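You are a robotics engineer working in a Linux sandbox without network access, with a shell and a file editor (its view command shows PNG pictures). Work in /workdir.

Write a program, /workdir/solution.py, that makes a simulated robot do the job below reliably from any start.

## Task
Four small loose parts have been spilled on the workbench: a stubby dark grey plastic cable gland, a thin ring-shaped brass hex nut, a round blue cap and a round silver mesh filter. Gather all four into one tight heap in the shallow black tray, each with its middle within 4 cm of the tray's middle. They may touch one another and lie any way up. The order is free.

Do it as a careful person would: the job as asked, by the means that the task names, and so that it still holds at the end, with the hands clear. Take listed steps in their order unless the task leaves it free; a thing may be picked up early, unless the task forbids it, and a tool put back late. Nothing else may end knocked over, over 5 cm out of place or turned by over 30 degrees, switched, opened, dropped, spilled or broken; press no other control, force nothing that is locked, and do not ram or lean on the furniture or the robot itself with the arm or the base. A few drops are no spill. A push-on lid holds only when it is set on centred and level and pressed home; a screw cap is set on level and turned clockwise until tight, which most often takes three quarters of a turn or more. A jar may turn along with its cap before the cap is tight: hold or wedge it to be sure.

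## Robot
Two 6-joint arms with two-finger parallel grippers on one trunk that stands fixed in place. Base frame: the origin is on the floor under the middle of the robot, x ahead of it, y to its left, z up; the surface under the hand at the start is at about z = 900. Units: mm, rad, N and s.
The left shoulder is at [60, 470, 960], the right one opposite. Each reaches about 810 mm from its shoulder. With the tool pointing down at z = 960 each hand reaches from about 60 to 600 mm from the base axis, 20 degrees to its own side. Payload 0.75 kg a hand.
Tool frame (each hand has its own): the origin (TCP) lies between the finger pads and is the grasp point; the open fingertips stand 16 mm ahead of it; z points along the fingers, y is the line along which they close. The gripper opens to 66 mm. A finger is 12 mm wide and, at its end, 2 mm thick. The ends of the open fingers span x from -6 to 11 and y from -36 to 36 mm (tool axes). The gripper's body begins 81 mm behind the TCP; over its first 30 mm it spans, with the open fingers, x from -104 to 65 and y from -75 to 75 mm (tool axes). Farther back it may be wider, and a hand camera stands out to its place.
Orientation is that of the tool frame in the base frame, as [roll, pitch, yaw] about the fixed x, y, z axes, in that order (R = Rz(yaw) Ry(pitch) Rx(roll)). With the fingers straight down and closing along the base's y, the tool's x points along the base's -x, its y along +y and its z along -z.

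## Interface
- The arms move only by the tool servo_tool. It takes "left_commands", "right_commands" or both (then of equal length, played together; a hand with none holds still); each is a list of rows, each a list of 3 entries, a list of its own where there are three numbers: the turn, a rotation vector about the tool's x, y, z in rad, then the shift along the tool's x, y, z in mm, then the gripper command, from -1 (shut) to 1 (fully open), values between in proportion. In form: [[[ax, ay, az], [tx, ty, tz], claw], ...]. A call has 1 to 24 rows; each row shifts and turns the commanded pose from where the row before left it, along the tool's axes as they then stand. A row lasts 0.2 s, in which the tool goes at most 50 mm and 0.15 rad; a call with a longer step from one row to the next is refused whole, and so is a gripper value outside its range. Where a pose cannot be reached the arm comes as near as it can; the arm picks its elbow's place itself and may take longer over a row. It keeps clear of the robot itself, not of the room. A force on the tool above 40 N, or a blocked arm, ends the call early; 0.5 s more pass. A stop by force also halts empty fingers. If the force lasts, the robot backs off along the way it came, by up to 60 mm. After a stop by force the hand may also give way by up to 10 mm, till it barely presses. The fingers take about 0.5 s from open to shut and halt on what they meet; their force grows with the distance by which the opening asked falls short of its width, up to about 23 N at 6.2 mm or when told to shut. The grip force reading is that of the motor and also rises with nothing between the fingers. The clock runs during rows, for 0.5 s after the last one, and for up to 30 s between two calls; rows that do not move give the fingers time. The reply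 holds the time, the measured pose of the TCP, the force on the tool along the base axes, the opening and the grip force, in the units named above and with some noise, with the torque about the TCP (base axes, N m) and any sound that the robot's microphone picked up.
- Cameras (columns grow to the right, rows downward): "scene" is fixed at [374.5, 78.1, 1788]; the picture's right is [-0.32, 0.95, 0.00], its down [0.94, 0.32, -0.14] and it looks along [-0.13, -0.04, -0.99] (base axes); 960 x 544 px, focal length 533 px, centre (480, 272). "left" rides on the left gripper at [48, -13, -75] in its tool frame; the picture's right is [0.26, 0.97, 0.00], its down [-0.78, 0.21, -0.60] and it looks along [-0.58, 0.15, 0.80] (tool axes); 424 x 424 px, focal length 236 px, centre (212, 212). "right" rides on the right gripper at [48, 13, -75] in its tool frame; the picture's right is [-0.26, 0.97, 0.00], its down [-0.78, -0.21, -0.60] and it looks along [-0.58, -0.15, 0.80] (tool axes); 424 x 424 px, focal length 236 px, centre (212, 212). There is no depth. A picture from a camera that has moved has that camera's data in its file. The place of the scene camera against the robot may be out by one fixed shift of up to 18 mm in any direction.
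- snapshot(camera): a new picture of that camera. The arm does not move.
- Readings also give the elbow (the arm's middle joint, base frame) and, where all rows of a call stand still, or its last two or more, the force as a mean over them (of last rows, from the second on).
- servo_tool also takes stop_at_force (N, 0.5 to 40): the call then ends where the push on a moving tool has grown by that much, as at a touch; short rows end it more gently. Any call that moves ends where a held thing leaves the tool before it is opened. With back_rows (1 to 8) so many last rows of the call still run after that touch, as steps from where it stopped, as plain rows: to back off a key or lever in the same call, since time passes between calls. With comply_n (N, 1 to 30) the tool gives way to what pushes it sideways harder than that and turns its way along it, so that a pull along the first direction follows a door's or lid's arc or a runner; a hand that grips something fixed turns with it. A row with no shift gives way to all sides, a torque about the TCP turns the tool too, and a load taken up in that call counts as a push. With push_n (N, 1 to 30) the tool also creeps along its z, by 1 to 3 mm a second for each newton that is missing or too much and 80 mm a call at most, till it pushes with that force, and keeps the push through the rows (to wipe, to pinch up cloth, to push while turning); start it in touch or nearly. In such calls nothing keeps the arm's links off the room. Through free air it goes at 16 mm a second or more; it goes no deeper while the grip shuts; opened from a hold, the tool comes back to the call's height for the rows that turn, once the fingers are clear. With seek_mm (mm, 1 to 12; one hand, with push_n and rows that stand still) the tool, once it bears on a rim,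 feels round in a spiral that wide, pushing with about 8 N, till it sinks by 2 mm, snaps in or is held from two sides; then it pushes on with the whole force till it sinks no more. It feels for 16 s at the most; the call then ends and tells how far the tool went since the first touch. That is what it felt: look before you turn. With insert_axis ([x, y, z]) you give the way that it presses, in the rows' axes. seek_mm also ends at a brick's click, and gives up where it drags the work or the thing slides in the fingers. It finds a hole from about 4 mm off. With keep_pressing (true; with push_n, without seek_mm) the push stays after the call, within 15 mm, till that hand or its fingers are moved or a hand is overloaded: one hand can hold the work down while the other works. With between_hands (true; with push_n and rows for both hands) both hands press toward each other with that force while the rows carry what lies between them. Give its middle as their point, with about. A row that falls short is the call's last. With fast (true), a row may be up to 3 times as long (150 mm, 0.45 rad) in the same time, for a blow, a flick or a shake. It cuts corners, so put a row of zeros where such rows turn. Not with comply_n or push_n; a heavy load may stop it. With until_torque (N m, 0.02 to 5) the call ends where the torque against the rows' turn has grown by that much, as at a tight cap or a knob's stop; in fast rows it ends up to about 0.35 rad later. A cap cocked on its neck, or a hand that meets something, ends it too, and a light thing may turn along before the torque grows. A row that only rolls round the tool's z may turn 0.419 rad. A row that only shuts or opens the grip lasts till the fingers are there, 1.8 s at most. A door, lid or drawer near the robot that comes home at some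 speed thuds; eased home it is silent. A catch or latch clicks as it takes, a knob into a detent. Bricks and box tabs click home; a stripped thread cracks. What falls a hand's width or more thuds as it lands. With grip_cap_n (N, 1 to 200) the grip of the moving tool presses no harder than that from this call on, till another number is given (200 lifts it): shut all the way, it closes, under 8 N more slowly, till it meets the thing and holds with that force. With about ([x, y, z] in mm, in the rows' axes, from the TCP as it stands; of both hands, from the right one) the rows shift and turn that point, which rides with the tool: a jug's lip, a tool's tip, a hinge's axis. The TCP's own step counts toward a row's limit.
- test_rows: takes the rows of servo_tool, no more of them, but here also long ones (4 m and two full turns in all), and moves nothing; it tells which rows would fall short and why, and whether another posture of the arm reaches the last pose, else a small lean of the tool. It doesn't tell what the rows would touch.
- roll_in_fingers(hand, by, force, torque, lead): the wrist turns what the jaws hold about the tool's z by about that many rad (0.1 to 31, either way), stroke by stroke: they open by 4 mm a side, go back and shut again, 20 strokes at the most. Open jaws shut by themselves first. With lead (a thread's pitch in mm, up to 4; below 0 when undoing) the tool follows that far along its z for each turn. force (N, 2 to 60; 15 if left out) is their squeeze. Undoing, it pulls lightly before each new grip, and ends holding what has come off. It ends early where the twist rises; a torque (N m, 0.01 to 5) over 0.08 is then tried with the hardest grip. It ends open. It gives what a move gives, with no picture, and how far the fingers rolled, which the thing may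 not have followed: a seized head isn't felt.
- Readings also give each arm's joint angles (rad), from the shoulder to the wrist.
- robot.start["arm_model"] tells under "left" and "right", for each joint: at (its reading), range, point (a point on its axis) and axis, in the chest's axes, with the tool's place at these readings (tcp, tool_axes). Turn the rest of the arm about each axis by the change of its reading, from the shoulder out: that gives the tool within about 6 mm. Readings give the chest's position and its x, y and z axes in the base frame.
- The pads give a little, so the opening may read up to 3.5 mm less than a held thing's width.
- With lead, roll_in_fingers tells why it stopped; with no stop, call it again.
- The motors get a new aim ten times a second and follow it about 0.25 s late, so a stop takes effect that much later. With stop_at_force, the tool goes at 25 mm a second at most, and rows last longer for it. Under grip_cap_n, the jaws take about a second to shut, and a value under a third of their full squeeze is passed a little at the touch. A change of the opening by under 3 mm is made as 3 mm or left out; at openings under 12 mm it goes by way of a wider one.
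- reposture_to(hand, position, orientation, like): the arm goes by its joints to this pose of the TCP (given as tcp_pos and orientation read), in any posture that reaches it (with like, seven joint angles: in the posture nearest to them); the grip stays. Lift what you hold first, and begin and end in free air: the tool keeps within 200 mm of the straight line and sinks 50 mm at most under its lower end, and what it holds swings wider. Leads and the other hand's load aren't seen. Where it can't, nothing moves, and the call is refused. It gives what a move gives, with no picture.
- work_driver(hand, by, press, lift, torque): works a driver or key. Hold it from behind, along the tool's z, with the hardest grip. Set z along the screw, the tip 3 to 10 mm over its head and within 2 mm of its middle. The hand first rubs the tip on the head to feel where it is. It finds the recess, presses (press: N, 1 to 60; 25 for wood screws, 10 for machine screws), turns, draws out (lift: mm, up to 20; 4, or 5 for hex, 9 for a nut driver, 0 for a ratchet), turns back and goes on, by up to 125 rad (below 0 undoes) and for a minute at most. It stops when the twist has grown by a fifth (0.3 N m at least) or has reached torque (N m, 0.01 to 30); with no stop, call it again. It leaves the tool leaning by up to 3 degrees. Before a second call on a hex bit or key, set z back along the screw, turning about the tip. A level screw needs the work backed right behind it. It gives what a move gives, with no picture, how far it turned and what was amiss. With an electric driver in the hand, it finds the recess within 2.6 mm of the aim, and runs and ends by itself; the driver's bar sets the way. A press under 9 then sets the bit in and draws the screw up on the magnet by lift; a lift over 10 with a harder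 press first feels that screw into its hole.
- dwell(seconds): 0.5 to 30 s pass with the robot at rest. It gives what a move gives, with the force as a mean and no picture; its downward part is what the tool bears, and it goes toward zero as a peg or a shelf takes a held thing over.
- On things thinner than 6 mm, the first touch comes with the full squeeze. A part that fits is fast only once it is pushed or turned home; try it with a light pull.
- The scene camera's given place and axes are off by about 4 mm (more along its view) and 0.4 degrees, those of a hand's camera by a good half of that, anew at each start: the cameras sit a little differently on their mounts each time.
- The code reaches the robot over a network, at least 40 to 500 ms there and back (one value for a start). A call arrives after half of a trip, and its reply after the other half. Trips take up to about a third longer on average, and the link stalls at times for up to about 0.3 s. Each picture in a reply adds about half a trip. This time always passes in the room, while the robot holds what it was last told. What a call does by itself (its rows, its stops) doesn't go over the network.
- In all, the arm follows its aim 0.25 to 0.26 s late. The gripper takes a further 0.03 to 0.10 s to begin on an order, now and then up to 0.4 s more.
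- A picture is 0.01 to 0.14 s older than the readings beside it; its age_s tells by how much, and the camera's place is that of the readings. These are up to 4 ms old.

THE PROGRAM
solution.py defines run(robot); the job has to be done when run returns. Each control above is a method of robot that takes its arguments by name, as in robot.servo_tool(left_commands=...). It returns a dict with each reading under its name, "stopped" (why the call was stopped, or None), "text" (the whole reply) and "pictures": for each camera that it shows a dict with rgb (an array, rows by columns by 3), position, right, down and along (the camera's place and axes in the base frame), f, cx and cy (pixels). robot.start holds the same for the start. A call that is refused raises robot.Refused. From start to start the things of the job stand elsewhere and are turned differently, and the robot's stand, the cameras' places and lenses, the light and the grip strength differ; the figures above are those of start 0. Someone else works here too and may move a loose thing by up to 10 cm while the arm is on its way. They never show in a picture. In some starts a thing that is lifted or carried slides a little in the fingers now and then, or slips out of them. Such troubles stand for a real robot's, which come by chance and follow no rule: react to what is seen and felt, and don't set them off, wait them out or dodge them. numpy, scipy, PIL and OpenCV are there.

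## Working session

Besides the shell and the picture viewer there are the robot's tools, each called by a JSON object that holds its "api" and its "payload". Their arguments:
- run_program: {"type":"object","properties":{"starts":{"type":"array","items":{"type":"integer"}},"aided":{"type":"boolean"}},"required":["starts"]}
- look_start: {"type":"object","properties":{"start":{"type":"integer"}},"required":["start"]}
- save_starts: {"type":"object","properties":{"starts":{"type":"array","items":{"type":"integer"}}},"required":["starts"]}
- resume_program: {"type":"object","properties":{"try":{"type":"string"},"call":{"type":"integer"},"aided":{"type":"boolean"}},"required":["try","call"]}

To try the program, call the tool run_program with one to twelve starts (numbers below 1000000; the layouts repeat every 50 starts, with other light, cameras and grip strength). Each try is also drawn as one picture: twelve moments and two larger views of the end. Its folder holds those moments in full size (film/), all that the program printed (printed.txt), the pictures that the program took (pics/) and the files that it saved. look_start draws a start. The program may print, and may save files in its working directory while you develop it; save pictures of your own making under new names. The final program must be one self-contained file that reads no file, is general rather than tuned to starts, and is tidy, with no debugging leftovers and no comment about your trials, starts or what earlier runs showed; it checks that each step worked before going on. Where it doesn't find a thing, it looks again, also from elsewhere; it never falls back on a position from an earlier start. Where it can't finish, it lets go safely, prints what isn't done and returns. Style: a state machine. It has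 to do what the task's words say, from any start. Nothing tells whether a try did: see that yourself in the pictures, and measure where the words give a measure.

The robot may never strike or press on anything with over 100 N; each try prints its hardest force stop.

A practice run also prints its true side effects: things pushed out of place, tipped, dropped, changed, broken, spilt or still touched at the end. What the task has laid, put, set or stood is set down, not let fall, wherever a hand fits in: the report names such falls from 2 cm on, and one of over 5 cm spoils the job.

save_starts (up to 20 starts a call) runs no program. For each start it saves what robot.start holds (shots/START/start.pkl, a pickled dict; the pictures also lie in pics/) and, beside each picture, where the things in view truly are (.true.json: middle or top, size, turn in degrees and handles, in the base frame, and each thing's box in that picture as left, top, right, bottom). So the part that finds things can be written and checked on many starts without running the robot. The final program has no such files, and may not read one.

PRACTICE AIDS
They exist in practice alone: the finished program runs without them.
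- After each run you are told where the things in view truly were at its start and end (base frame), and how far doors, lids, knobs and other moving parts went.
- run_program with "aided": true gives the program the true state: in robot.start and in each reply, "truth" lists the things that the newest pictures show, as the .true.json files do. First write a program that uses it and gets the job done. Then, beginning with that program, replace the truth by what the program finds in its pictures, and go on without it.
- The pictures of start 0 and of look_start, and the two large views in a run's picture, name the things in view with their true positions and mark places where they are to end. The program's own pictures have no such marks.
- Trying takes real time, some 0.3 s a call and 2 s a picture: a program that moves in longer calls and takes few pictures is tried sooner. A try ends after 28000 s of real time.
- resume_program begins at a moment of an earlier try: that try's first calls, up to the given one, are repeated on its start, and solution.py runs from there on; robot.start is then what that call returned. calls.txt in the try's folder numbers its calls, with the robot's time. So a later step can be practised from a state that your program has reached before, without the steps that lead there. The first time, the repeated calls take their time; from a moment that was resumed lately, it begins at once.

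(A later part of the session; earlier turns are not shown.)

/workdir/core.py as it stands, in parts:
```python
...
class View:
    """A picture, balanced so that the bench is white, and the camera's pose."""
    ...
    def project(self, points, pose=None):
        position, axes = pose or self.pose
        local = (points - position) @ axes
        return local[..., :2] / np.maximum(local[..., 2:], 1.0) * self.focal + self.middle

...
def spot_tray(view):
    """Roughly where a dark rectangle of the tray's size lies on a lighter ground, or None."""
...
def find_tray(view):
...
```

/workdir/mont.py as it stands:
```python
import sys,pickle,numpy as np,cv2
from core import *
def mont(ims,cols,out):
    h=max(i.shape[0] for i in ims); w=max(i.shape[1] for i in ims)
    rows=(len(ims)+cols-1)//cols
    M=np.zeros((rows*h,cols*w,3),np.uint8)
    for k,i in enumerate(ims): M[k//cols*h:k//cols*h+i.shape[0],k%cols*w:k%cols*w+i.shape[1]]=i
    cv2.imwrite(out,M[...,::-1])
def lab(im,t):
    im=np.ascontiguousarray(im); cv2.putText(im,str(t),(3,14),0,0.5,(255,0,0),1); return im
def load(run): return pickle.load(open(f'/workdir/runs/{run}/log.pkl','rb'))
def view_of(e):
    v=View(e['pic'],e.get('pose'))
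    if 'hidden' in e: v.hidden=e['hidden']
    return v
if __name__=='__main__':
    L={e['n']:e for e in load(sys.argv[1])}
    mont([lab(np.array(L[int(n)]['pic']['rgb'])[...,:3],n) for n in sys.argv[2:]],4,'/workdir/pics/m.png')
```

{"api": "run_program", "payload": {"starts": [77,8,9,10,12,13], "aided": true}}

```text
start 77: the program ran to its end; ended at 640 s after 352 calls; force stops 0; side effects: none; picture: runs/009_start77/film.png
truly, at the start (base frame, mm): brass back nut middle [562.0, 283.0, 903.0], turned -163.0 degrees; antistatic tray top [389.0, 156.0, 902.0], turned -55.0 degrees; cable gland middle [410.0, 375.0, 910.0], turned 173.0 degrees; thread cap middle [468.0, -27.0, 905.0], turned 127.0 degrees; mesh filter middle [396.0, -140.0, 905.0], turned -35.0 degrees; antistatic tray middle [389.0, 156.0, 906.0], turned -55.0 degrees; flash button middle [627.0, -193.0, 943.0], slid to -0.0 (shut 0.0, open 2.0); board programmer middle [685.0, -150.0, 927.0], turned -90.0 degrees; programmer lid middle [700.0, -150.0, 959.0], turned to -0.0 degrees (shut 0.0, open 105.0)
truly, at the end (base frame, mm): brass back nut middle [384.0, 133.0, 905.0], turned 94.0 degrees; antistatic tray top [398.0, 151.0, 902.0], turned -55.0 degrees; cable gland middle [410.0, 170.0, 911.0], turned 94.0 degrees; thread cap middle [379.0, 167.0, 907.0], turned 163.0 degrees; mesh filter middle [443.0, 84.0, 915.0], turned -9.0 degrees; bench scale tare button middle [619.0, -635.0, 919.0], slid to -0.0 (shut 0.0, open 2.0); top stock drawer middle [549.0, -670.0, 779.0], slid to 0.0 (shut 0.0, open 475.0)
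truly, parts that move: flash button slides from 0 (shut) to 2 (open) mm: -0 at the start, -0 to -0 on the way, -0 at the end; programmer lid turns from 0 (shut) to 105 (open) degrees: -0 at the start, -0 to -0 on the way, -0 at the end; bench scale tare button slides from 0 (shut) to 2 (open) mm: -0 at the start, -0 to -0 on the way, -0 at the end; top stock drawer slides from 0 (shut) to 475 (open) mm: 0 at the start, 0 to 0 on the way, 0 at the end; hand pump plunger slides from 0 (shut) to 35 (open) mm: -0 at the start, -0 to -0 on the way, -0 at the end; red vent tap turns from 0 (shut) to 90 (open) degrees: 90 at the start, 90 to 90 on the way, 90 at the end; right double base unit door turns from 0 (shut) to 108 (open) degrees: 0 at the start, 0 to 0 on the way, 0 at the end
Trouble: a finger stands on something beside the mesh filter
Trouble: a finger stands on something beside the mesh filter
Trouble: a finger stands on something beside the mesh filter
Trouble: a finger stands on something beside the mesh filter
Trouble: the mesh filter is not where it was seen
Trouble: a finger stands on something beside the mesh filter
Trouble: the mesh filter is not where it was seen
Trouble: a finger stands on something beside the mesh filter
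Not in the heap: mesh filter

start 8: the program ran to its end; ended at 625 s after 360 calls; force stops 0; side effects: none; picture: runs/009_start8/film.png
truly, at the start (base frame, mm): brass back nut middle [524.0, 207.0, 903.0], turned 135.0 degrees; antistatic tray top [489.0, -17.0, 902.0], turned 108.0 degrees; cable gland middle [532.0, 146.0, 910.0], turned 159.0 degrees; thread cap middle [351.0, -20.0, 905.0], turned -106.0 degrees; mesh filter middle [434.0, -185.0, 905.0], turned 80.0 degrees; antistatic tray middle [489.0, -17.0, 906.0], turned 108.0 degrees; failed resin print middle [627.0, 914.0, 917.0], turned -65.0 degrees; flash button middle [627.0, -293.0, 943.0], slid to -0.0 (shut 0.0, open 2.0)
truly, at the end (base frame, mm): brass back nut middle [536.0, 50.0, 905.0], turned 68.0 degrees; antistatic tray top [502.0, -24.0, 902.0], turned 104.0 degrees; cable gland middle [534.0, -15.0, 911.0], turned -152.0 degrees; thread cap middle [489.0, -1.0, 907.0], turned 30.0 degrees; mesh filter middle [518.0, -48.0, 907.0], turned 162.0 degrees; bench scale tare button middle [619.0, -735.0, 919.0], slid to -0.0 (shut 0.0, open 2.0); top stock drawer middle [549.0, -770.0, 779.0], slid to 0.0 (shut 0.0, open 475.0)
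truly, parts that move: flash button slides from 0 (shut) to 2 (open) mm: -0 at the start, -0 to -0 on the way, -0 at the end; top stock drawer slides from 0 (shut) to 475 (open) mm: 0 at the start, 0 to 0 on the way, 0 at the end; programmer lid turns from 0 (shut) to 105 (open) degrees: -0 at the start, -0 to -0 on the way, -0 at the end; hand pump plunger slides from 0 (shut) to 35 (open) mm: -0 at the start, -0 to -0 on the way, -0 at the end; right double base unit door turns from 0 (shut) to 108 (open) degrees: 0 at the start, 0 to 0 on the way, 0 at the end; red vent tap turns from 0 (shut) to 90 (open) degrees: 90 at the start, 90 to 90 on the way, 90 at the end; bench scale tare button slides from 0 (shut) to 2 (open) mm: -0 at the start, -0 to -0 on the way, -0 at the end
Trouble: stopped in row 9 (left hand): the held thing left the tool; the commanded pose is now the measured one
Trouble: a finger stands on something beside the brass nut
Trouble: a finger stands on something beside the brass nut
Trouble: a finger stands on something beside the brass nut
Trouble: a finger stands on something beside the brass nut
Trouble: a finger stands on something beside the brass nut
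Trouble: a finger stands on something beside the brass nut
Trouble: a finger stands on something beside the brass nut
Trouble: a finger stands on something beside the brass nut
Not in the heap: brass nut

start 9: the program ran to its end; ended at 443 s after 244 calls; force stops 0; side effects: none; picture: runs/009_start9/film.png
truly, at the start (base frame, mm): brass back nut middle [451.0, 247.0, 903.0], turned -1.0 degrees; antistatic tray top [444.0, 37.0, 902.0], turned -79.0 degrees; cable gland middle [430.0, 187.0, 910.0], turned -145.0 degrees; thread cap middle [299.0, -68.0, 905.0], turned -7.0 degrees; mesh filter middle [319.0, -190.0, 905.0], turned 78.0 degrees; antistatic tray middle [444.0, 37.0, 906.0], turned -79.0 degrees; flash button middle [577.0, -243.0, 943.0], slid to -0.0 (shut 0.0, open 2.0); display lens middle [628.0, 162.0, 904.0], turned 145.0 degrees; programmer lid middle [649.0, -200.0, 959.0], turned to -0.0 degrees (shut 0.0, open 105.0); board programmer middle [635.0, -200.0, 927.0], turned -90.0 degrees; probe lead plug middle [699.0, 214.0, 905.0], turned 176.0 degrees; white probe lead middle [694.0, 286.0, 905.0]; circuit board middle [721.0, 175.0, 906.0], turned 0.0 degrees
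truly, at the end (base frame, mm): brass back nut middle [427.0, 20.0, 905.0], turned -25.0 degrees; antistatic tray top [451.0, 33.0, 902.0], turned -79.0 degrees; cable gland middle [471.0, 56.0, 911.0], turned -146.0 degrees; thread cap middle [438.0, 59.0, 907.0], turned -26.0 degrees; mesh filter middle [459.0, 12.0, 908.0], turned -171.0 degrees; bench scale tare button middle [569.0, -685.0, 919.0], slid to -0.0 (shut 0.0, open 2.0); top stock drawer middle [499.0, -720.0, 779.0], slid to 0.0 (shut 0.0, open 475.0); bench scale middle [655.0, -630.0, 909.0], turned -90.0 degrees; measuring jug middle [640.0, -900.0, 977.0], turned -90.0 degrees
truly, parts that move: flash button slides from 0 (shut) to 2 (open) mm: -0 at the start, -0 to -0 on the way, -0 at the end; programmer lid turns from 0 (shut) to 105 (open) degrees: -0 at the start, -0 to -0 on the way, -0 at the end; hand pump plunger slides from 0 (shut) to 35 (open) mm: -0 at the start, -0 to -0 on the way, -0 at the end; right double base unit door turns from 0 (shut) to 108 (open) degrees: 0 at the start, 0 to 0 on the way, 0 at the end; blue rig tap lever turns from 0 (shut) to 90 (open) degrees: 0 at the start, 0 to 0 on the way, 0 at the end; meter power button slides from 0 (shut) to 1 (open) mm: -0 at the start, -0 to -0 on the way, -0 at the end; ribbed union nut turns from 0 (shut) to 360 (open) degrees: 0 at the start, 0 to 0 on the way, 0 at the end; bench scale tare button slides from 0 (shut) to 2 (open) mm: -0 at the start, -0 to -0 on the way, -0 at the end
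All four parts are in the heap.

start 10: the program ran to its end; ended at 624 s after 349 calls; force stops 0; side effects: none; picture: runs/009_start10/film.png
truly, at the start (base frame, mm): brass back nut middle [401.0, 270.0, 903.0], turned 118.0 degrees; antistatic tray top [427.0, 71.0, 902.0], turned 84.0 degrees; cable gland middle [487.0, 218.0, 910.0], turned -102.0 degrees; thread cap middle [423.0, -105.0, 905.0], turned 65.0 degrees; mesh filter middle [345.0, -228.0, 905.0], turned -145.0 degrees; antistatic tray middle [427.0, 71.0, 906.0], turned 84.0 degrees; flash button middle [577.0, -243.0, 943.0], slid to -0.0 (shut 0.0, open 2.0); display lens middle [628.0, 162.0, 904.0], turned 145.0 degrees; programmer lid middle [649.0, -200.0, 959.0], turned to -0.0 degrees (shut 0.0, open 105.0); board programmer middle [635.0, -200.0, 927.0], turned -90.0 degrees
truly, at the end (base frame, mm): brass back nut middle [417.0, 53.0, 905.0], turned -19.0 degrees; antistatic tray top [436.0, 69.0, 902.0], turned 85.0 degrees; cable gland middle [458.0, 87.0, 912.0], turned -127.0 degrees; thread cap middle [422.0, 93.0, 907.0], turned -103.0 degrees; mesh filter middle [521.0, 32.0, 906.0], turned -168.0 degrees; bench scale tare button middle [569.0, -685.0, 919.0], slid to -0.0 (shut 0.0, open 2.0); top stock drawer middle [499.0, -720.0, 779.0], slid to 0.0 (shut 0.0, open 475.0); bench scale middle [655.0, -630.0, 909.0], turned -90.0 degrees; measuring jug middle [640.0, -900.0, 977.0], turned -90.0 degrees; printed meter cover middle [665.0, 523.0, 928.0], turned 2.0 degrees
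truly, parts that move: flash button slides from 0 (shut) to 2 (open) mm: -0 at the start, -0 to -0 on the way, -0 at the end; programmer lid turns from 0 (shut) to 105 (open) degrees: -0 at the start, -0 to -0 on the way, -0 at the end; hand pump plunger slides from 0 (shut) to 35 (open) mm: -0 at the start, -0 to -0 on the way, -0 at the end; right double base unit door turns from 0 (shut) to 108 (open) degrees: 0 at the start, 0 to 0 on the way, 0 at the end; red vent tap turns from 0 (shut) to 90 (open) degrees: 90 at the start, 90 to 90 on the way, 90 at the end; meter power button slides from 0 (shut) to 1 (open) mm: -0 at the start, -0 to -0 on the way, -0 at the end; ribbed union nut turns from 0 (shut) to 360 (open) degrees: 0 at the start, 0 to 0 on the way, 0 at the end; blue rig tap lever turns from 0 (shut) to 90 (open) degrees: 0 at the start, 0 to 0 on the way, 0 at the end
Trouble: a finger stands on something beside the blue cap
Trouble: a finger stands on something beside the blue cap
Trouble: the brass nut is not where it was seen
Not in the heap: mesh filter

start 12: the program ran to its end; ended at 455 s after 262 calls; force stops 0; side effects: none; picture: runs/009_start12/film.png
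truly, at the start (base frame, mm): brass back nut middle [462.0, 221.0, 903.0], turned 70.0 degrees; antistatic tray top [365.0, 24.0, 902.0], turned 101.0 degrees; cable gland middle [404.0, 256.0, 910.0], turned -93.0 degrees; thread cap middle [310.0, -130.0, 905.0], turned -10.0 degrees; mesh filter middle [436.0, -189.0, 905.0], turned 144.0 degrees; antistatic tray middle [365.0, 24.0, 906.0], turned 101.0 degrees; flash button middle [577.0, -243.0, 943.0], slid to -0.0 (shut 0.0, open 2.0); programmer lid middle [649.0, -200.0, 959.0], turned to -0.0 degrees (shut 0.0, open 105.0); board programmer middle [635.0, -200.0, 927.0], turned -90.0 degrees; display lens middle [628.0, 162.0, 904.0], turned 145.0 degrees
truly, at the end (base frame, mm): brass back nut middle [348.0, 9.0, 905.0], turned 17.0 degrees; antistatic tray top [368.0, 19.0, 902.0], turned 100.0 degrees; cable gland middle [383.0, 49.0, 911.0], turned -33.0 degrees; thread cap middle [346.0, 41.0, 907.0], turned -170.0 degrees; mesh filter middle [388.0, -1.0, 908.0], turned 143.0 degrees; bench scale tare button middle [569.0, -685.0, 919.0], slid to -0.0 (shut 0.0, open 2.0); top stock drawer middle [499.0, -720.0, 779.0], slid to 0.0 (shut 0.0, open 475.0); bench scale middle [655.0, -630.0, 909.0], turned -90.0 degrees; measuring jug middle [640.0, -900.0, 977.0], turned -90.0 degrees; red vent tap middle [622.0, -442.0, 953.0], turned to 90.0 degrees (shut 0.0, open 90.0)
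truly, parts that move: flash button slides from 0 (shut) to 2 (open) mm: -0 at the start, -0 to -0 on the way, -0 at the end; programmer lid turns from 0 (shut) to 105 (open) degrees: -0 at the start, -0 to -0 on the way, -0 at the end; bench scale tare button slides from 0 (shut) to 2 (open) mm: -0 at the start, -0 to -0 on the way, -0 at the end; hand pump plunger slides from 0 (shut) to 35 (open) mm: -0 at the start, -0 to -0 on the way, -0 at the end; red vent tap turns from 0 (shut) to 90 (open) degrees: 90 at the start, 90 to 90 on the way, 90 at the end; right double base unit door turns from 0 (shut) to 108 (open) degrees: 0 at the start, 0 to 0 on the way, 0 at the end; meter power button slides from 0 (shut) to 1 (open) mm: -0 at the start, -0 to -0 on the way, -0 at the end; top stock drawer slides from 0 (shut) to 475 (open) mm: 0 at the start, 0 to 0 on the way, 0 at the end
Trouble: stopped in row 4 (left hand): the held thing left the tool; the commanded pose is now the measured one
Trouble: stopped in row 2 (right hand): the held thing left the tool; the commanded pose is now the measured one
All four parts are in the heap.

start 13: the program ran to its end; ended at 662 s after 367 calls; force stops 0; side effects: none; picture: runs/009_start13/film.png
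truly, at the start (base frame, mm): brass back nut middle [435.0, 312.0, 903.0], turned -7.0 degrees; antistatic tray top [450.0, 57.0, 902.0], turned -93.0 degrees; cable gland middle [353.0, 300.0, 910.0], turned -25.0 degrees; thread cap middle [310.0, 82.0, 905.0], turned 38.0 degrees; mesh filter middle [450.0, -211.0, 905.0], turned 77.0 degrees; antistatic tray middle [450.0, 57.0, 906.0], turned -93.0 degrees; display lens middle [628.0, 162.0, 904.0], turned 145.0 degrees; white probe lead middle [694.0, 286.0, 905.0]; flash button middle [577.0, -243.0, 943.0], slid to -0.0 (shut 0.0, open 2.0); circuit board middle [721.0, 175.0, 906.0], turned 0.0 degrees; grey printed turbine body middle [731.0, 243.0, 921.0], turned 97.0 degrees; programmer lid middle [650.0, -200.0, 959.0], turned to -0.0 degrees (shut 0.0, open 105.0); board programmer middle [635.0, -200.0, 927.0], turned -90.0 degrees; brass check valve middle [705.0, 450.0, 925.0], turned 96.0 degrees
truly, at the end (base frame, mm): brass back nut middle [436.0, 22.0, 905.0], turned 20.0 degrees; antistatic tray top [451.0, 41.0, 902.0], turned -89.0 degrees; cable gland middle [469.0, 61.0, 912.0], turned 14.0 degrees; thread cap middle [437.0, 60.0, 907.0], turned 29.0 degrees; mesh filter middle [457.0, -36.0, 907.0], turned -127.0 degrees; bench scale tare button middle [569.0, -685.0, 919.0], slid to -0.0 (shut 0.0, open 2.0); top stock drawer middle [499.0, -720.0, 779.0], slid to 0.0 (shut 0.0, open 475.0); bench scale middle [655.0, -630.0, 909.0], turned -90.0 degrees; red vent tap middle [622.0, -442.0, 953.0], turned to 90.0 degrees (shut 0.0, open 90.0); blue rig tap lever middle [640.0, -875.0, 1161.0], turned to 0.0 degrees (shut 0.0, open 90.0); measuring jug middle [640.0, -900.0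, 977.0], turned -90.0 degrees
truly, parts that move: flash button slides from 0 (shut) to 2 (open) mm: -0 at the start, -0 to -0 on the way, -0 at the end; programmer lid turns from 0 (shut) to 105 (open) degrees: -0 at the start, -0 to -0 on the way, -0 at the end; bench scale tare button slides from 0 (shut) to 2 (open) mm: -0 at the start, -0 to -0 on the way, -0 at the end; blue rig tap lever turns from 0 (shut) to 90 (open) degrees: 0 at the start, 0 to 0 on the way, 0 at the end; hand pump plunger slides from 0 (shut) to 35 (open) mm: -0 at the start, -0 to -0 on the way, -0 at the end; red vent tap turns from 0 (shut) to 90 (open) degrees: 90 at the start, 90 to 90 on the way, 90 at the end; top stock drawer slides from 0 (shut) to 475 (open) mm: 0 at the start, 0 to 0 on the way, 0 at the end
Trouble: the mesh filter is not where it was seen
Trouble: a finger stands on something beside the mesh filter
Trouble: the mesh filter is not where it was seen
Trouble: a finger stands on something beside the mesh filter
Trouble: the mesh filter is not where it was seen
Trouble: a finger stands on something beside the mesh filter
Trouble: the mesh filter is not where it was seen
Trouble: a finger stands on something beside the mesh filter
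Not in the heap: mesh filter
```

```bash
cd /workdir && for r in 009_start77 009_start8 009_start10 009_start13; do echo == $r; grep DROP runs/$r/dev.txt | tr '\n' ';'; echo; sed -n '/MESS DONE/,$p' runs/$r/dev.txt | grep -E "MESS|SURVEY|CHOOSE|!!|touch|sight" | cut -c1-190 | head -34; done
```

```text
== 009_start77
DROP blue cap outside -1;DROP mesh filter outside -9;DROP brass nut outside -19;DROP cable gland outside 4;
MESS DONE 121
SURVEY 125 t220 tray [391.0, 156.0] cap[25.0, -36.0]/44:0.6 filter[44.0, -68.0]/81:0.5 nut[3.0, 57.0]/57:0.3 gland[94.0, -106.0]/142:1.3 ERR [-1.0, -0.0] [-2.0, -2.0] [-0.0, 1.0] [1.0, -1.0]
CHOOSE 125 t220 blue cap left pick lean 0 goal [-21.0, 15.0] lean 0 
  sight 128 z 902.0 [417.1, 118.5] corner 0 clarity 0.42 off [-2.6, -2.0] 
  sight 131 z 902.0 [415.1, 118.0] corner 0 clarity 0.40 off [0.0, -2.8] 
  touch 1.2 tip 904.2
  sight 138 z 903.2 [415.1, 119.5] corner 0 clarity 0.37 off [1.8, 0.3] 
  touch 0.7 tip 904.2
SURVEY 153 t267 tray [391.0, 155.0] cap[-21.0, 17.0]/28:0.6 filter[44.0, -69.0]/81:0.5 nut[3.0, 57.0]/57:0.5 gland[94.0, -106.0]/141:1.3 ERR [-1.0, 1.0] [-1.0, -2.0] [-0.0, 1.0] [1.0, -1.0] 
CHOOSE 153 t267 mesh filter left pick lean 0 goal [21.0, -15.0] lean 0 
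  sight 156 z 902.0 [439.1, 84.1] corner 0 clarity 0.43 off [-4.6, 3.0] 
  sight 159 z 902.0 [440.6, 82.6] corner 0 clarity 0.39 off [-2.3, -1.0] 
  touch 11.5 tip 913.7
STRADDLE 164 t286  !! a finger stands on something beside the mesh filter
SURVEY 169 t296 tray [392.0, 155.0] cap[-21.0, 18.0]/28:0.6 filter[43.0, -69.0]/81:0.5 nut[3.0, 57.0]/57:0.4 gland[92.0, -105.0]/140:1.3 ERR [-1.0, 1.0] [-1.0, -2.0] [-0.0, 1.0] [1.0, -1.0] 
CHOOSE 169 t296 mesh filter left pick lean 0 goal [21.0, -15.0] lean 0 
  sight 175 z 902.0 [440.6, 83.6] corner 0 clarity 0.42 off [-2.9, 1.6] 
  sight 178 z 902.0 [442.1, 81.6] corner 0 clarity 0.38 off [-2.5, 0.3] 
  touch 11.0 tip 913.3
STRADDLE 182 t320  !! a finger stands on something beside the mesh filter
SURVEY 187 t330 tray [392.0, 153.0] cap[-21.0, 17.0]/27:0.6 filter[43.0, -69.0]/81:0.5 nut[3.0, 57.0]/57:0.4 gland[92.0, -104.0]/139:1.3 ERR [-1.0, 0.0] [-2.0, -3.0] [0.0, 1.0] [1.0, -2.0] 
CHOOSE 187 t330 brass nut left pick lean 0 goal [-15.0, -21.0] lean 0 
  sight 193 z 902.0 [395.6, 208.9] corner 36 clarity 0.63 off [0.3, 0.1] 
  sight 196 z 902.0 [395.6, 208.9] corner 36 clarity 0.60 off [-0.3, 0.1] 
  touch 0.8 tip 902.8
  sight 203 z 902.8 [396.1, 207.9] corner 36 clarity 0.60 off [0.5, -0.3] 
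  touch 0.2 tip 904.0
SURVEY 217 t385 tray [393.0, 152.0] cap[-21.0, 18.0]/28:0.6 filter[43.0, -69.0]/82:0.5 nut[-15.0, -17.0]/23:0.6 gland[91.0, -103.0]/138:1.3 ERR [-1.0, 1.0] [-3.0, -2.0] [-1.0, -0.0] [0.0, -1
CHOOSE 217 t385 cable gland left pick lean 16 goal [15.0, 21.0] lean 0 
  sight 220 z 900.0 [485.2, 46.3] corner 54 clarity 0.28 off [-22.3, -4.4] 
  sight 225 z 900.0 [486.2, 46.3] corner 24 clarity 0.29 off [-2.8, 1.6] 
  touch 1.6 tip 905.5
  sight 232 z 901.6 [485.2, 48.3] corner 30 clarity 0.34 off [3.5, -0.5] 
  touch 1.6 tip 901.8
== 009_start8
DROP blue cap outside 4;DROP mesh filter outside -4;DROP brass nut outside -9;DROP cable gland outside 7;
MESS DONE 100
SURVEY 104 t176 tray [490.0, -18.0] cap[-102.0, -94.0]/139:0.7 filter[-42.0, 50.0]/65:0.5 nut[29.0, 77.0]/83:0.4 ERR [-2.0, -1.0] [0.0, 1.0] [0.0, 1.0] 
CHOOSE 104 t176 blue cap right pick lean 0 goal [-18.0, 19.0] lean 24 
  sight 107 z 900.0 [386.2, -110.7] corner 0 clarity 0.39 off [-1.7, 5.7] 
  sight 111 z 900.0 [385.7, -110.7] corner 0 clarity 0.40 off [-0.3, 1.5] 
  touch 1.1 tip 901.0
  sight 117 z 901.1 [384.7, -109.7] corner 0 clarity 0.38 off [-1.2, 1.5] 
  touch 2.5 tip 905.4
SURVEY 130 t218 tray [490.0, -18.0] cap[-13.0, 21.0]/25:0.6 filter[-42.0, 50.0]/65:0.5 nut[30.0, 77.0]/83:0.4 ERR [1.0, -1.0] [0.0, 1.0] [1.0, 1.0] 
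CHOOSE 130 t218 mesh filter left pick lean 14 goal [18.0, -19.0] lean 36 
  sight 133 z 902.0 [449.1, 30.1] corner 0 clarity 0.29 off [-18.3, -1.5] 
  sight 136 z 902.0 [449.6, 30.6] corner 0 clarity 0.28 off [-0.5, 1.1] 
  touch 0.7 tip 910.3
  sight 142 z 902.7 [450.1, 30.1] corner 0 clarity 0.28 off [2.6, -1.6] 
  touch 0.3 tip 904.4
  sight 150 z 902.3 [451.1, 29.1] corner 0 clarity 0.26 off [-0.5, 3.0] 
CARRY 153 t251  !! stopped in row 9 (left hand): the held thing left the tool; the commanded pose is now the measured one
SURVEY 158 t262 tray [490.0, -19.0] cap[-13.0, 21.0]/25:0.6 filter[-6.0, -55.0]/56:0.5 nut[30.0, 77.0]/83:0.3 ERR [1.0, -1.0] [1.0, -1.0] [2.0, 0.0] 
CHOOSE 158 t262 mesh filter right pick lean 12 goal [18.0, -19.0] lean 22 
  sight 161 z 902.0 [482.7, -70.9] corner 0 clarity 0.28 off [-17.4, 2.4] 
  sight 165 z 902.0 [482.7, -70.4] corner 0 clarity 0.26 off [-1.0, -0.8] 
  touch 0.3 tip 903.7
  sight 173 z 902.3 [483.7, -68.9] corner 0 clarity 0.21 off [0.6, 1.3] 
  touch 3.1 tip 905.5
SURVEY 187 t309 tray [492.0, -17.0] cap[-13.0, 21.0]/25:0.6 filter[19.0, -24.0]/30:0.5 nut[30.0, 78.0]/83:0.4 ERR [1.0, -1.0] [1.0, -1.0] [2.0, 1.0] 
CHOOSE 187 t309 brass nut left pick lean 22 goal [-19.0, -18.0] lean 32 
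  sight 190 z 902.0 [522.4, 59.5] corner 48 clarity 0.51 off [-29.0, -0.7] 
  sight 194 z 902.0 [521.9, 60.5] corner 42 clarity 0.55 off [2.0, 0.4] 
  touch 10.5 tip 912.5
STRADDLE 197 t327  !! a finger stands on something beside the brass nut
SURVEY 201 t336 tray [492.0, -17.0] cap[-13.0, 21.0]/25:0.6 filter[18.0, -24.0]/30:0.5 nut[29.0, 77.0]/83:0.4 ERR [1.0, -1.0] [0.0, -1.0] [1.0, 0.0] 
CHOOSE 201 t336 brass nut left pick lean 22 goal [-19.0, -18.0] lean 32 
  sight 208 z 902.0 [522.9, 60.5] corner 42 clarity 0.50 off [-27.0, 1.7] 
  sight 212 z 902.0 [522.9, 61.0] corner 42 clarity 0.54 off [0.6, 0.9] 
== 009_start10
DROP blue cap outside -11;DROP mesh filter outside 11;DROP brass nut outside -1;DROP cable gland outside -4;
MESS DONE 92
SURVEY 95 t164 tray [425.0, 73.0] cap[53.0, -49.0]/72:0.9 nut[97.0, -45.0]/107:3.5 gland[6.0, 71.0]/71:0.5 ERR [2.0, -0.0] [1.0, -1.0] [1.0, 1.0] 
CHOOSE 95 t164 blue cap left pick lean 20 goal [-20.0, 17.0] lean 0 
  sight 98 z 902.0 [486.3, 24.8] corner 0 clarity 0.39 off [-34.6, -2.3] 
  sight 103 z 902.0 [485.8, 25.3] corner 0 clarity 0.37 off [-0.2, -0.3] 
  touch 10.1 tip 912.4
STRADDLE 107 t184  !! a finger stands on something beside the blue cap
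SURVEY 111 t193 tray [427.0, 72.0] cap[53.0, -49.0]/72:0.8 nut[95.0, -44.0]/105:4.1 gland[6.0, 71.0]/72:0.5 ERR [2.0, 1.0] [1.0, -1.0] [-0.0, 1.0] 
CHOOSE 111 t193 blue cap left pick lean 20 goal [-20.0, 17.0] lean 0 
  sight 117 z 902.0 [487.4, 23.4] corner 0 clarity 0.40 off [-35.0, 2.5] 
  sight 120 z 902.0 [486.9, 23.9] corner 0 clarity 0.38 off [1.3, 0.5] 
  touch 9.5 tip 911.8
STRADDLE 124 t215  !! a finger stands on something beside the blue cap
SURVEY 129 t226 tray [429.0, 70.0] cap[53.0, -49.0]/72:0.8 nut[93.0, -42.0]/102:4.0 gland[6.0, 71.0]/71:0.5 ERR [2.0, -0.0] [1.0, -1.0] [0.0, 1.0] 
CHOOSE 129 t226 brass nut left pick lean 26 goal [-17.0, -20.0] lean 4 
  sight 135 z 900.0 [524.7, 31.0] corner 0 clarity 0.32 off [-33.5, 4.2] 
  sight 138 z 900.0 [524.7, 32.5] corner 54 clarity 0.28 off [1.0, 2.0] 
  touch 2.2 tip 902.2
  sight 144 z 902.2 [524.7, 32.5] corner 54 clarity 0.16 off [-0.3, 1.2] the brass nut is not where it was seen
STRADDLE 144 t249  !! the brass nut is not where it was seen
SURVEY 148 t260 tray [429.0, 70.0] cap[53.0, -49.0]/72:0.8 nut[94.0, -42.0]/103:4.1 gland[7.0, 71.0]/72:0.5 ERR [2.0, -0.0] [2.0, -1.0] [1.0, 1.0] 
CHOOSE 148 t260 brass nut left pick lean 26 goal [-17.0, -20.0] lean 4 
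  sight 154 z 900.0 [524.8, 30.9] corner 54 clarity 0.33 off [-32.4, 4.1] 
  sight 157 z 900.0 [524.8, 31.9] corner 0 clarity 0.33 off [0.8, -0.1] 
  touch 2.5 tip 902.6
  sight 163 z 902.5 [522.3, 32.4] corner 6 clarity 0.22 off [1.9, 0.6] 
  touch 7.2 tip 913.8
SURVEY 176 t307 tray [430.0, 69.0] cap[52.0, -49.0]/72:0.8 nut[-19.0, -16.0]/25:0.3 gland[6.0, 71.0]/72:0.5 ERR [2.0, -0.0] [1.0, 0.0] [1.0, 1.0] 
CHOOSE 176 t307 cable gland left pick lean 0 goal [17.0, 20.0] lean 2 
  sight 179 z 902.0 [433.7, 140.7] corner 18 clarity 0.30 off [-2.4, -2.7] 
  sight 182 z 902.0 [434.2, 140.2] corner 18 clarity 0.25 off [-1.2, 0.3] 
  touch 1.2 tip 903.5
  sight 189 z 903.2 [435.2, 139.7] corner 12 clarity 0.24 off [-0.1, -0.2] 
  touch 0.2 tip 903.7
== 009_start13
DROP blue cap outside 2;DROP mesh filter outside -16;DROP brass nut outside -21;DROP cable gland outside 6;
MESS DONE 96
SURVEY 99 t181 tray [445.0, 54.0] cap[106.0, -31.0]/111:2.1 filter[-3.0, -81.0]/81:0.6 nut[-36.0, 68.0]/77:0.5 gland[54.0, -201.0]/208:1.0 ERR [1.0, -2.0] [-1.0, -2.0] [0.0, 0.0] [-1.0, -2.0
CHOOSE 99 t181 blue cap left pick lean 34 goal [-19.0, 17.0] lean 2 
  sight 102 z 900.0 [552.8, 21.6] corner 0 clarity 0.34 off [-38.7, 3.5] 
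  sight 105 z 900.0 [551.8, 23.1] corner 0 clarity 0.36 off [2.4, 0.6] 
  touch 4.1 tip 908.5
  sight 112 z 904.1 [547.3, 26.1] corner 0 clarity 0.31 off [7.3, 0.0] 
  touch 4.0 tip 904.2
  sight 120 z 904.0 [547.3, 26.1] corner 0 clarity 0.31 off [1.6, 0.4] 
  touch 1.0 tip 911.0
SURVEY 135 t236 tray [445.0, 53.0] cap[-18.0, 23.0]/30:0.6 filter[-3.0, -81.0]/81:0.6 nut[-36.0, 69.0]/78:0.5 gland[53.0, -200.0]/207:1.0 ERR [1.0, -1.0] [-0.0, -2.0] [0.0, 1.0] [-1.0, -2.0]
CHOOSE 135 t236 mesh filter right pick lean 12 goal [19.0, -17.0] lean 28 
  sight 138 z 902.0 [443.2, -24.5] corner 0 clarity 0.18 off [-26.5, -0.4] 
  sight 141 z 902.0 [443.2, -23.5] corner 0 clarity 0.18 off [-1.1, 1.0] 
  touch 1.8 tip 905.6
  sight 147 z 903.8 [443.2, -23.5] corner 0 clarity 0.17 off [0.1, 0.7] the mesh filter is not where it was seen
STRADDLE 147 t255  !! the mesh filter is not where it was seen
SURVEY 151 t265 tray [445.0, 53.0] cap[-18.0, 23.0]/30:0.6 filter[-2.0, -81.0]/81:0.5 nut[-35.0, 68.0]/77:0.5 gland[53.0, -200.0]/207:1.0 ERR [1.0, -1.0] [-0.0, -2.0] [1.0, 0.0] [-1.0, -2.0]
CHOOSE 151 t265 mesh filter left pick lean 24 goal [19.0, -17.0] lean 16 
  sight 154 z 902.0 [443.7, -40.0] corner 0 clarity 0.28 off [-45.6, 4.1] 
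  sight 157 z 902.0 [443.7, -37.0] corner 0 clarity 0.26 off [2.8, -0.6] 
  touch 11.0 tip 913.2
STRADDLE 161 t284  !! a finger stands on something beside the mesh filter
SURVEY 166 t295 tray [445.0, 50.0] cap[-18.0, 23.0]/30:0.7 filter[-1.0, -81.0]/81:0.5 nut[-34.0, 69.0]/77:0.5 gland[54.0, -198.0]/205:1.0 ERR [-0.0, 0.0] [-1.0, -1.0] [0.0, 2.0] [-1.0, -2.0]
CHOOSE 166 t295 brass nut left pick lean 0 goal [-17.0, -19.0] lean 10 
  sight 173 z 902.0 [409.8, 117.8] corner 12 clarity 0.53 off [-1.6, -1.5] 
  sight 176 z 902.0 [409.3, 117.8] corner 12 clarity 0.53 off [0.2, -1.0] 
  touch -0.3 tip 902.0
  sight 183 z 901.7 [409.8, 116.8] corner 12 clarity 0.46 off [0.1, 0.3] 
  touch 0.5 tip 902.7
SURVEY 199 t350 tray [445.0, 50.0] cap[-18.0, 23.0]/30:0.6 filter[-2.0, -81.0]/81:2.1 nut[-17.0, -18.0]/25:0.4 gland[53.0, -197.0]/205:1.0 ERR [-0.0, -1.0] [-2.0, -2.0] [-1.0, -1.0] [-2.0, -
CHOOSE 199 t350 cable gland right pick lean 2 goal [25.0, 8.0] lean 34 
  sight 206 z 900.0 [492.8, -151.5] corner 30 clarity 0.34 off [5.9, -2.8] 
  sight 209 z 900.0 [491.8, -152.0] corner 30 clarity 0.36 off [0.4, -0.1] 
```

```bash
cd /workdir && cat > mm.py <<'E'
import sys
from mont import *
ims=[]
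for a in sys.argv[1:]:
    run,ns=a.split(':'); L={e['n']:e for e in load(run)}
    for n in map(int,ns.split(',')):
        e=L[n]; rgb=np.ascontiguousarray(np.array(e['pic']['rgb'])[...,:3])
        if e['cam']=='scene':
            v=View(e['pic']); t=find_tray(v) or spot_tray(v); c=np.int32(v.project(np.r_[t.xy,900]))
            rgb=cv2.resize(rgb[max(c[1]-85,0):c[1]+85,c[0]-85:c[0]+85],(400,400),interpolation=cv2.INTER_CUBIC)
        else: rgb=rgb[:400,12:412]
        ims.append(lab(rgb,run[4:]+' %d'%n))
mont(ims,4,'pics/m.png')
E
python3 mm.py 009_start77:125,159 009_start8:104,194 009_start10:95,103 009_start13:135,147 009_start10:138,349 009_start13:141,157
```

```text
(no output)
```

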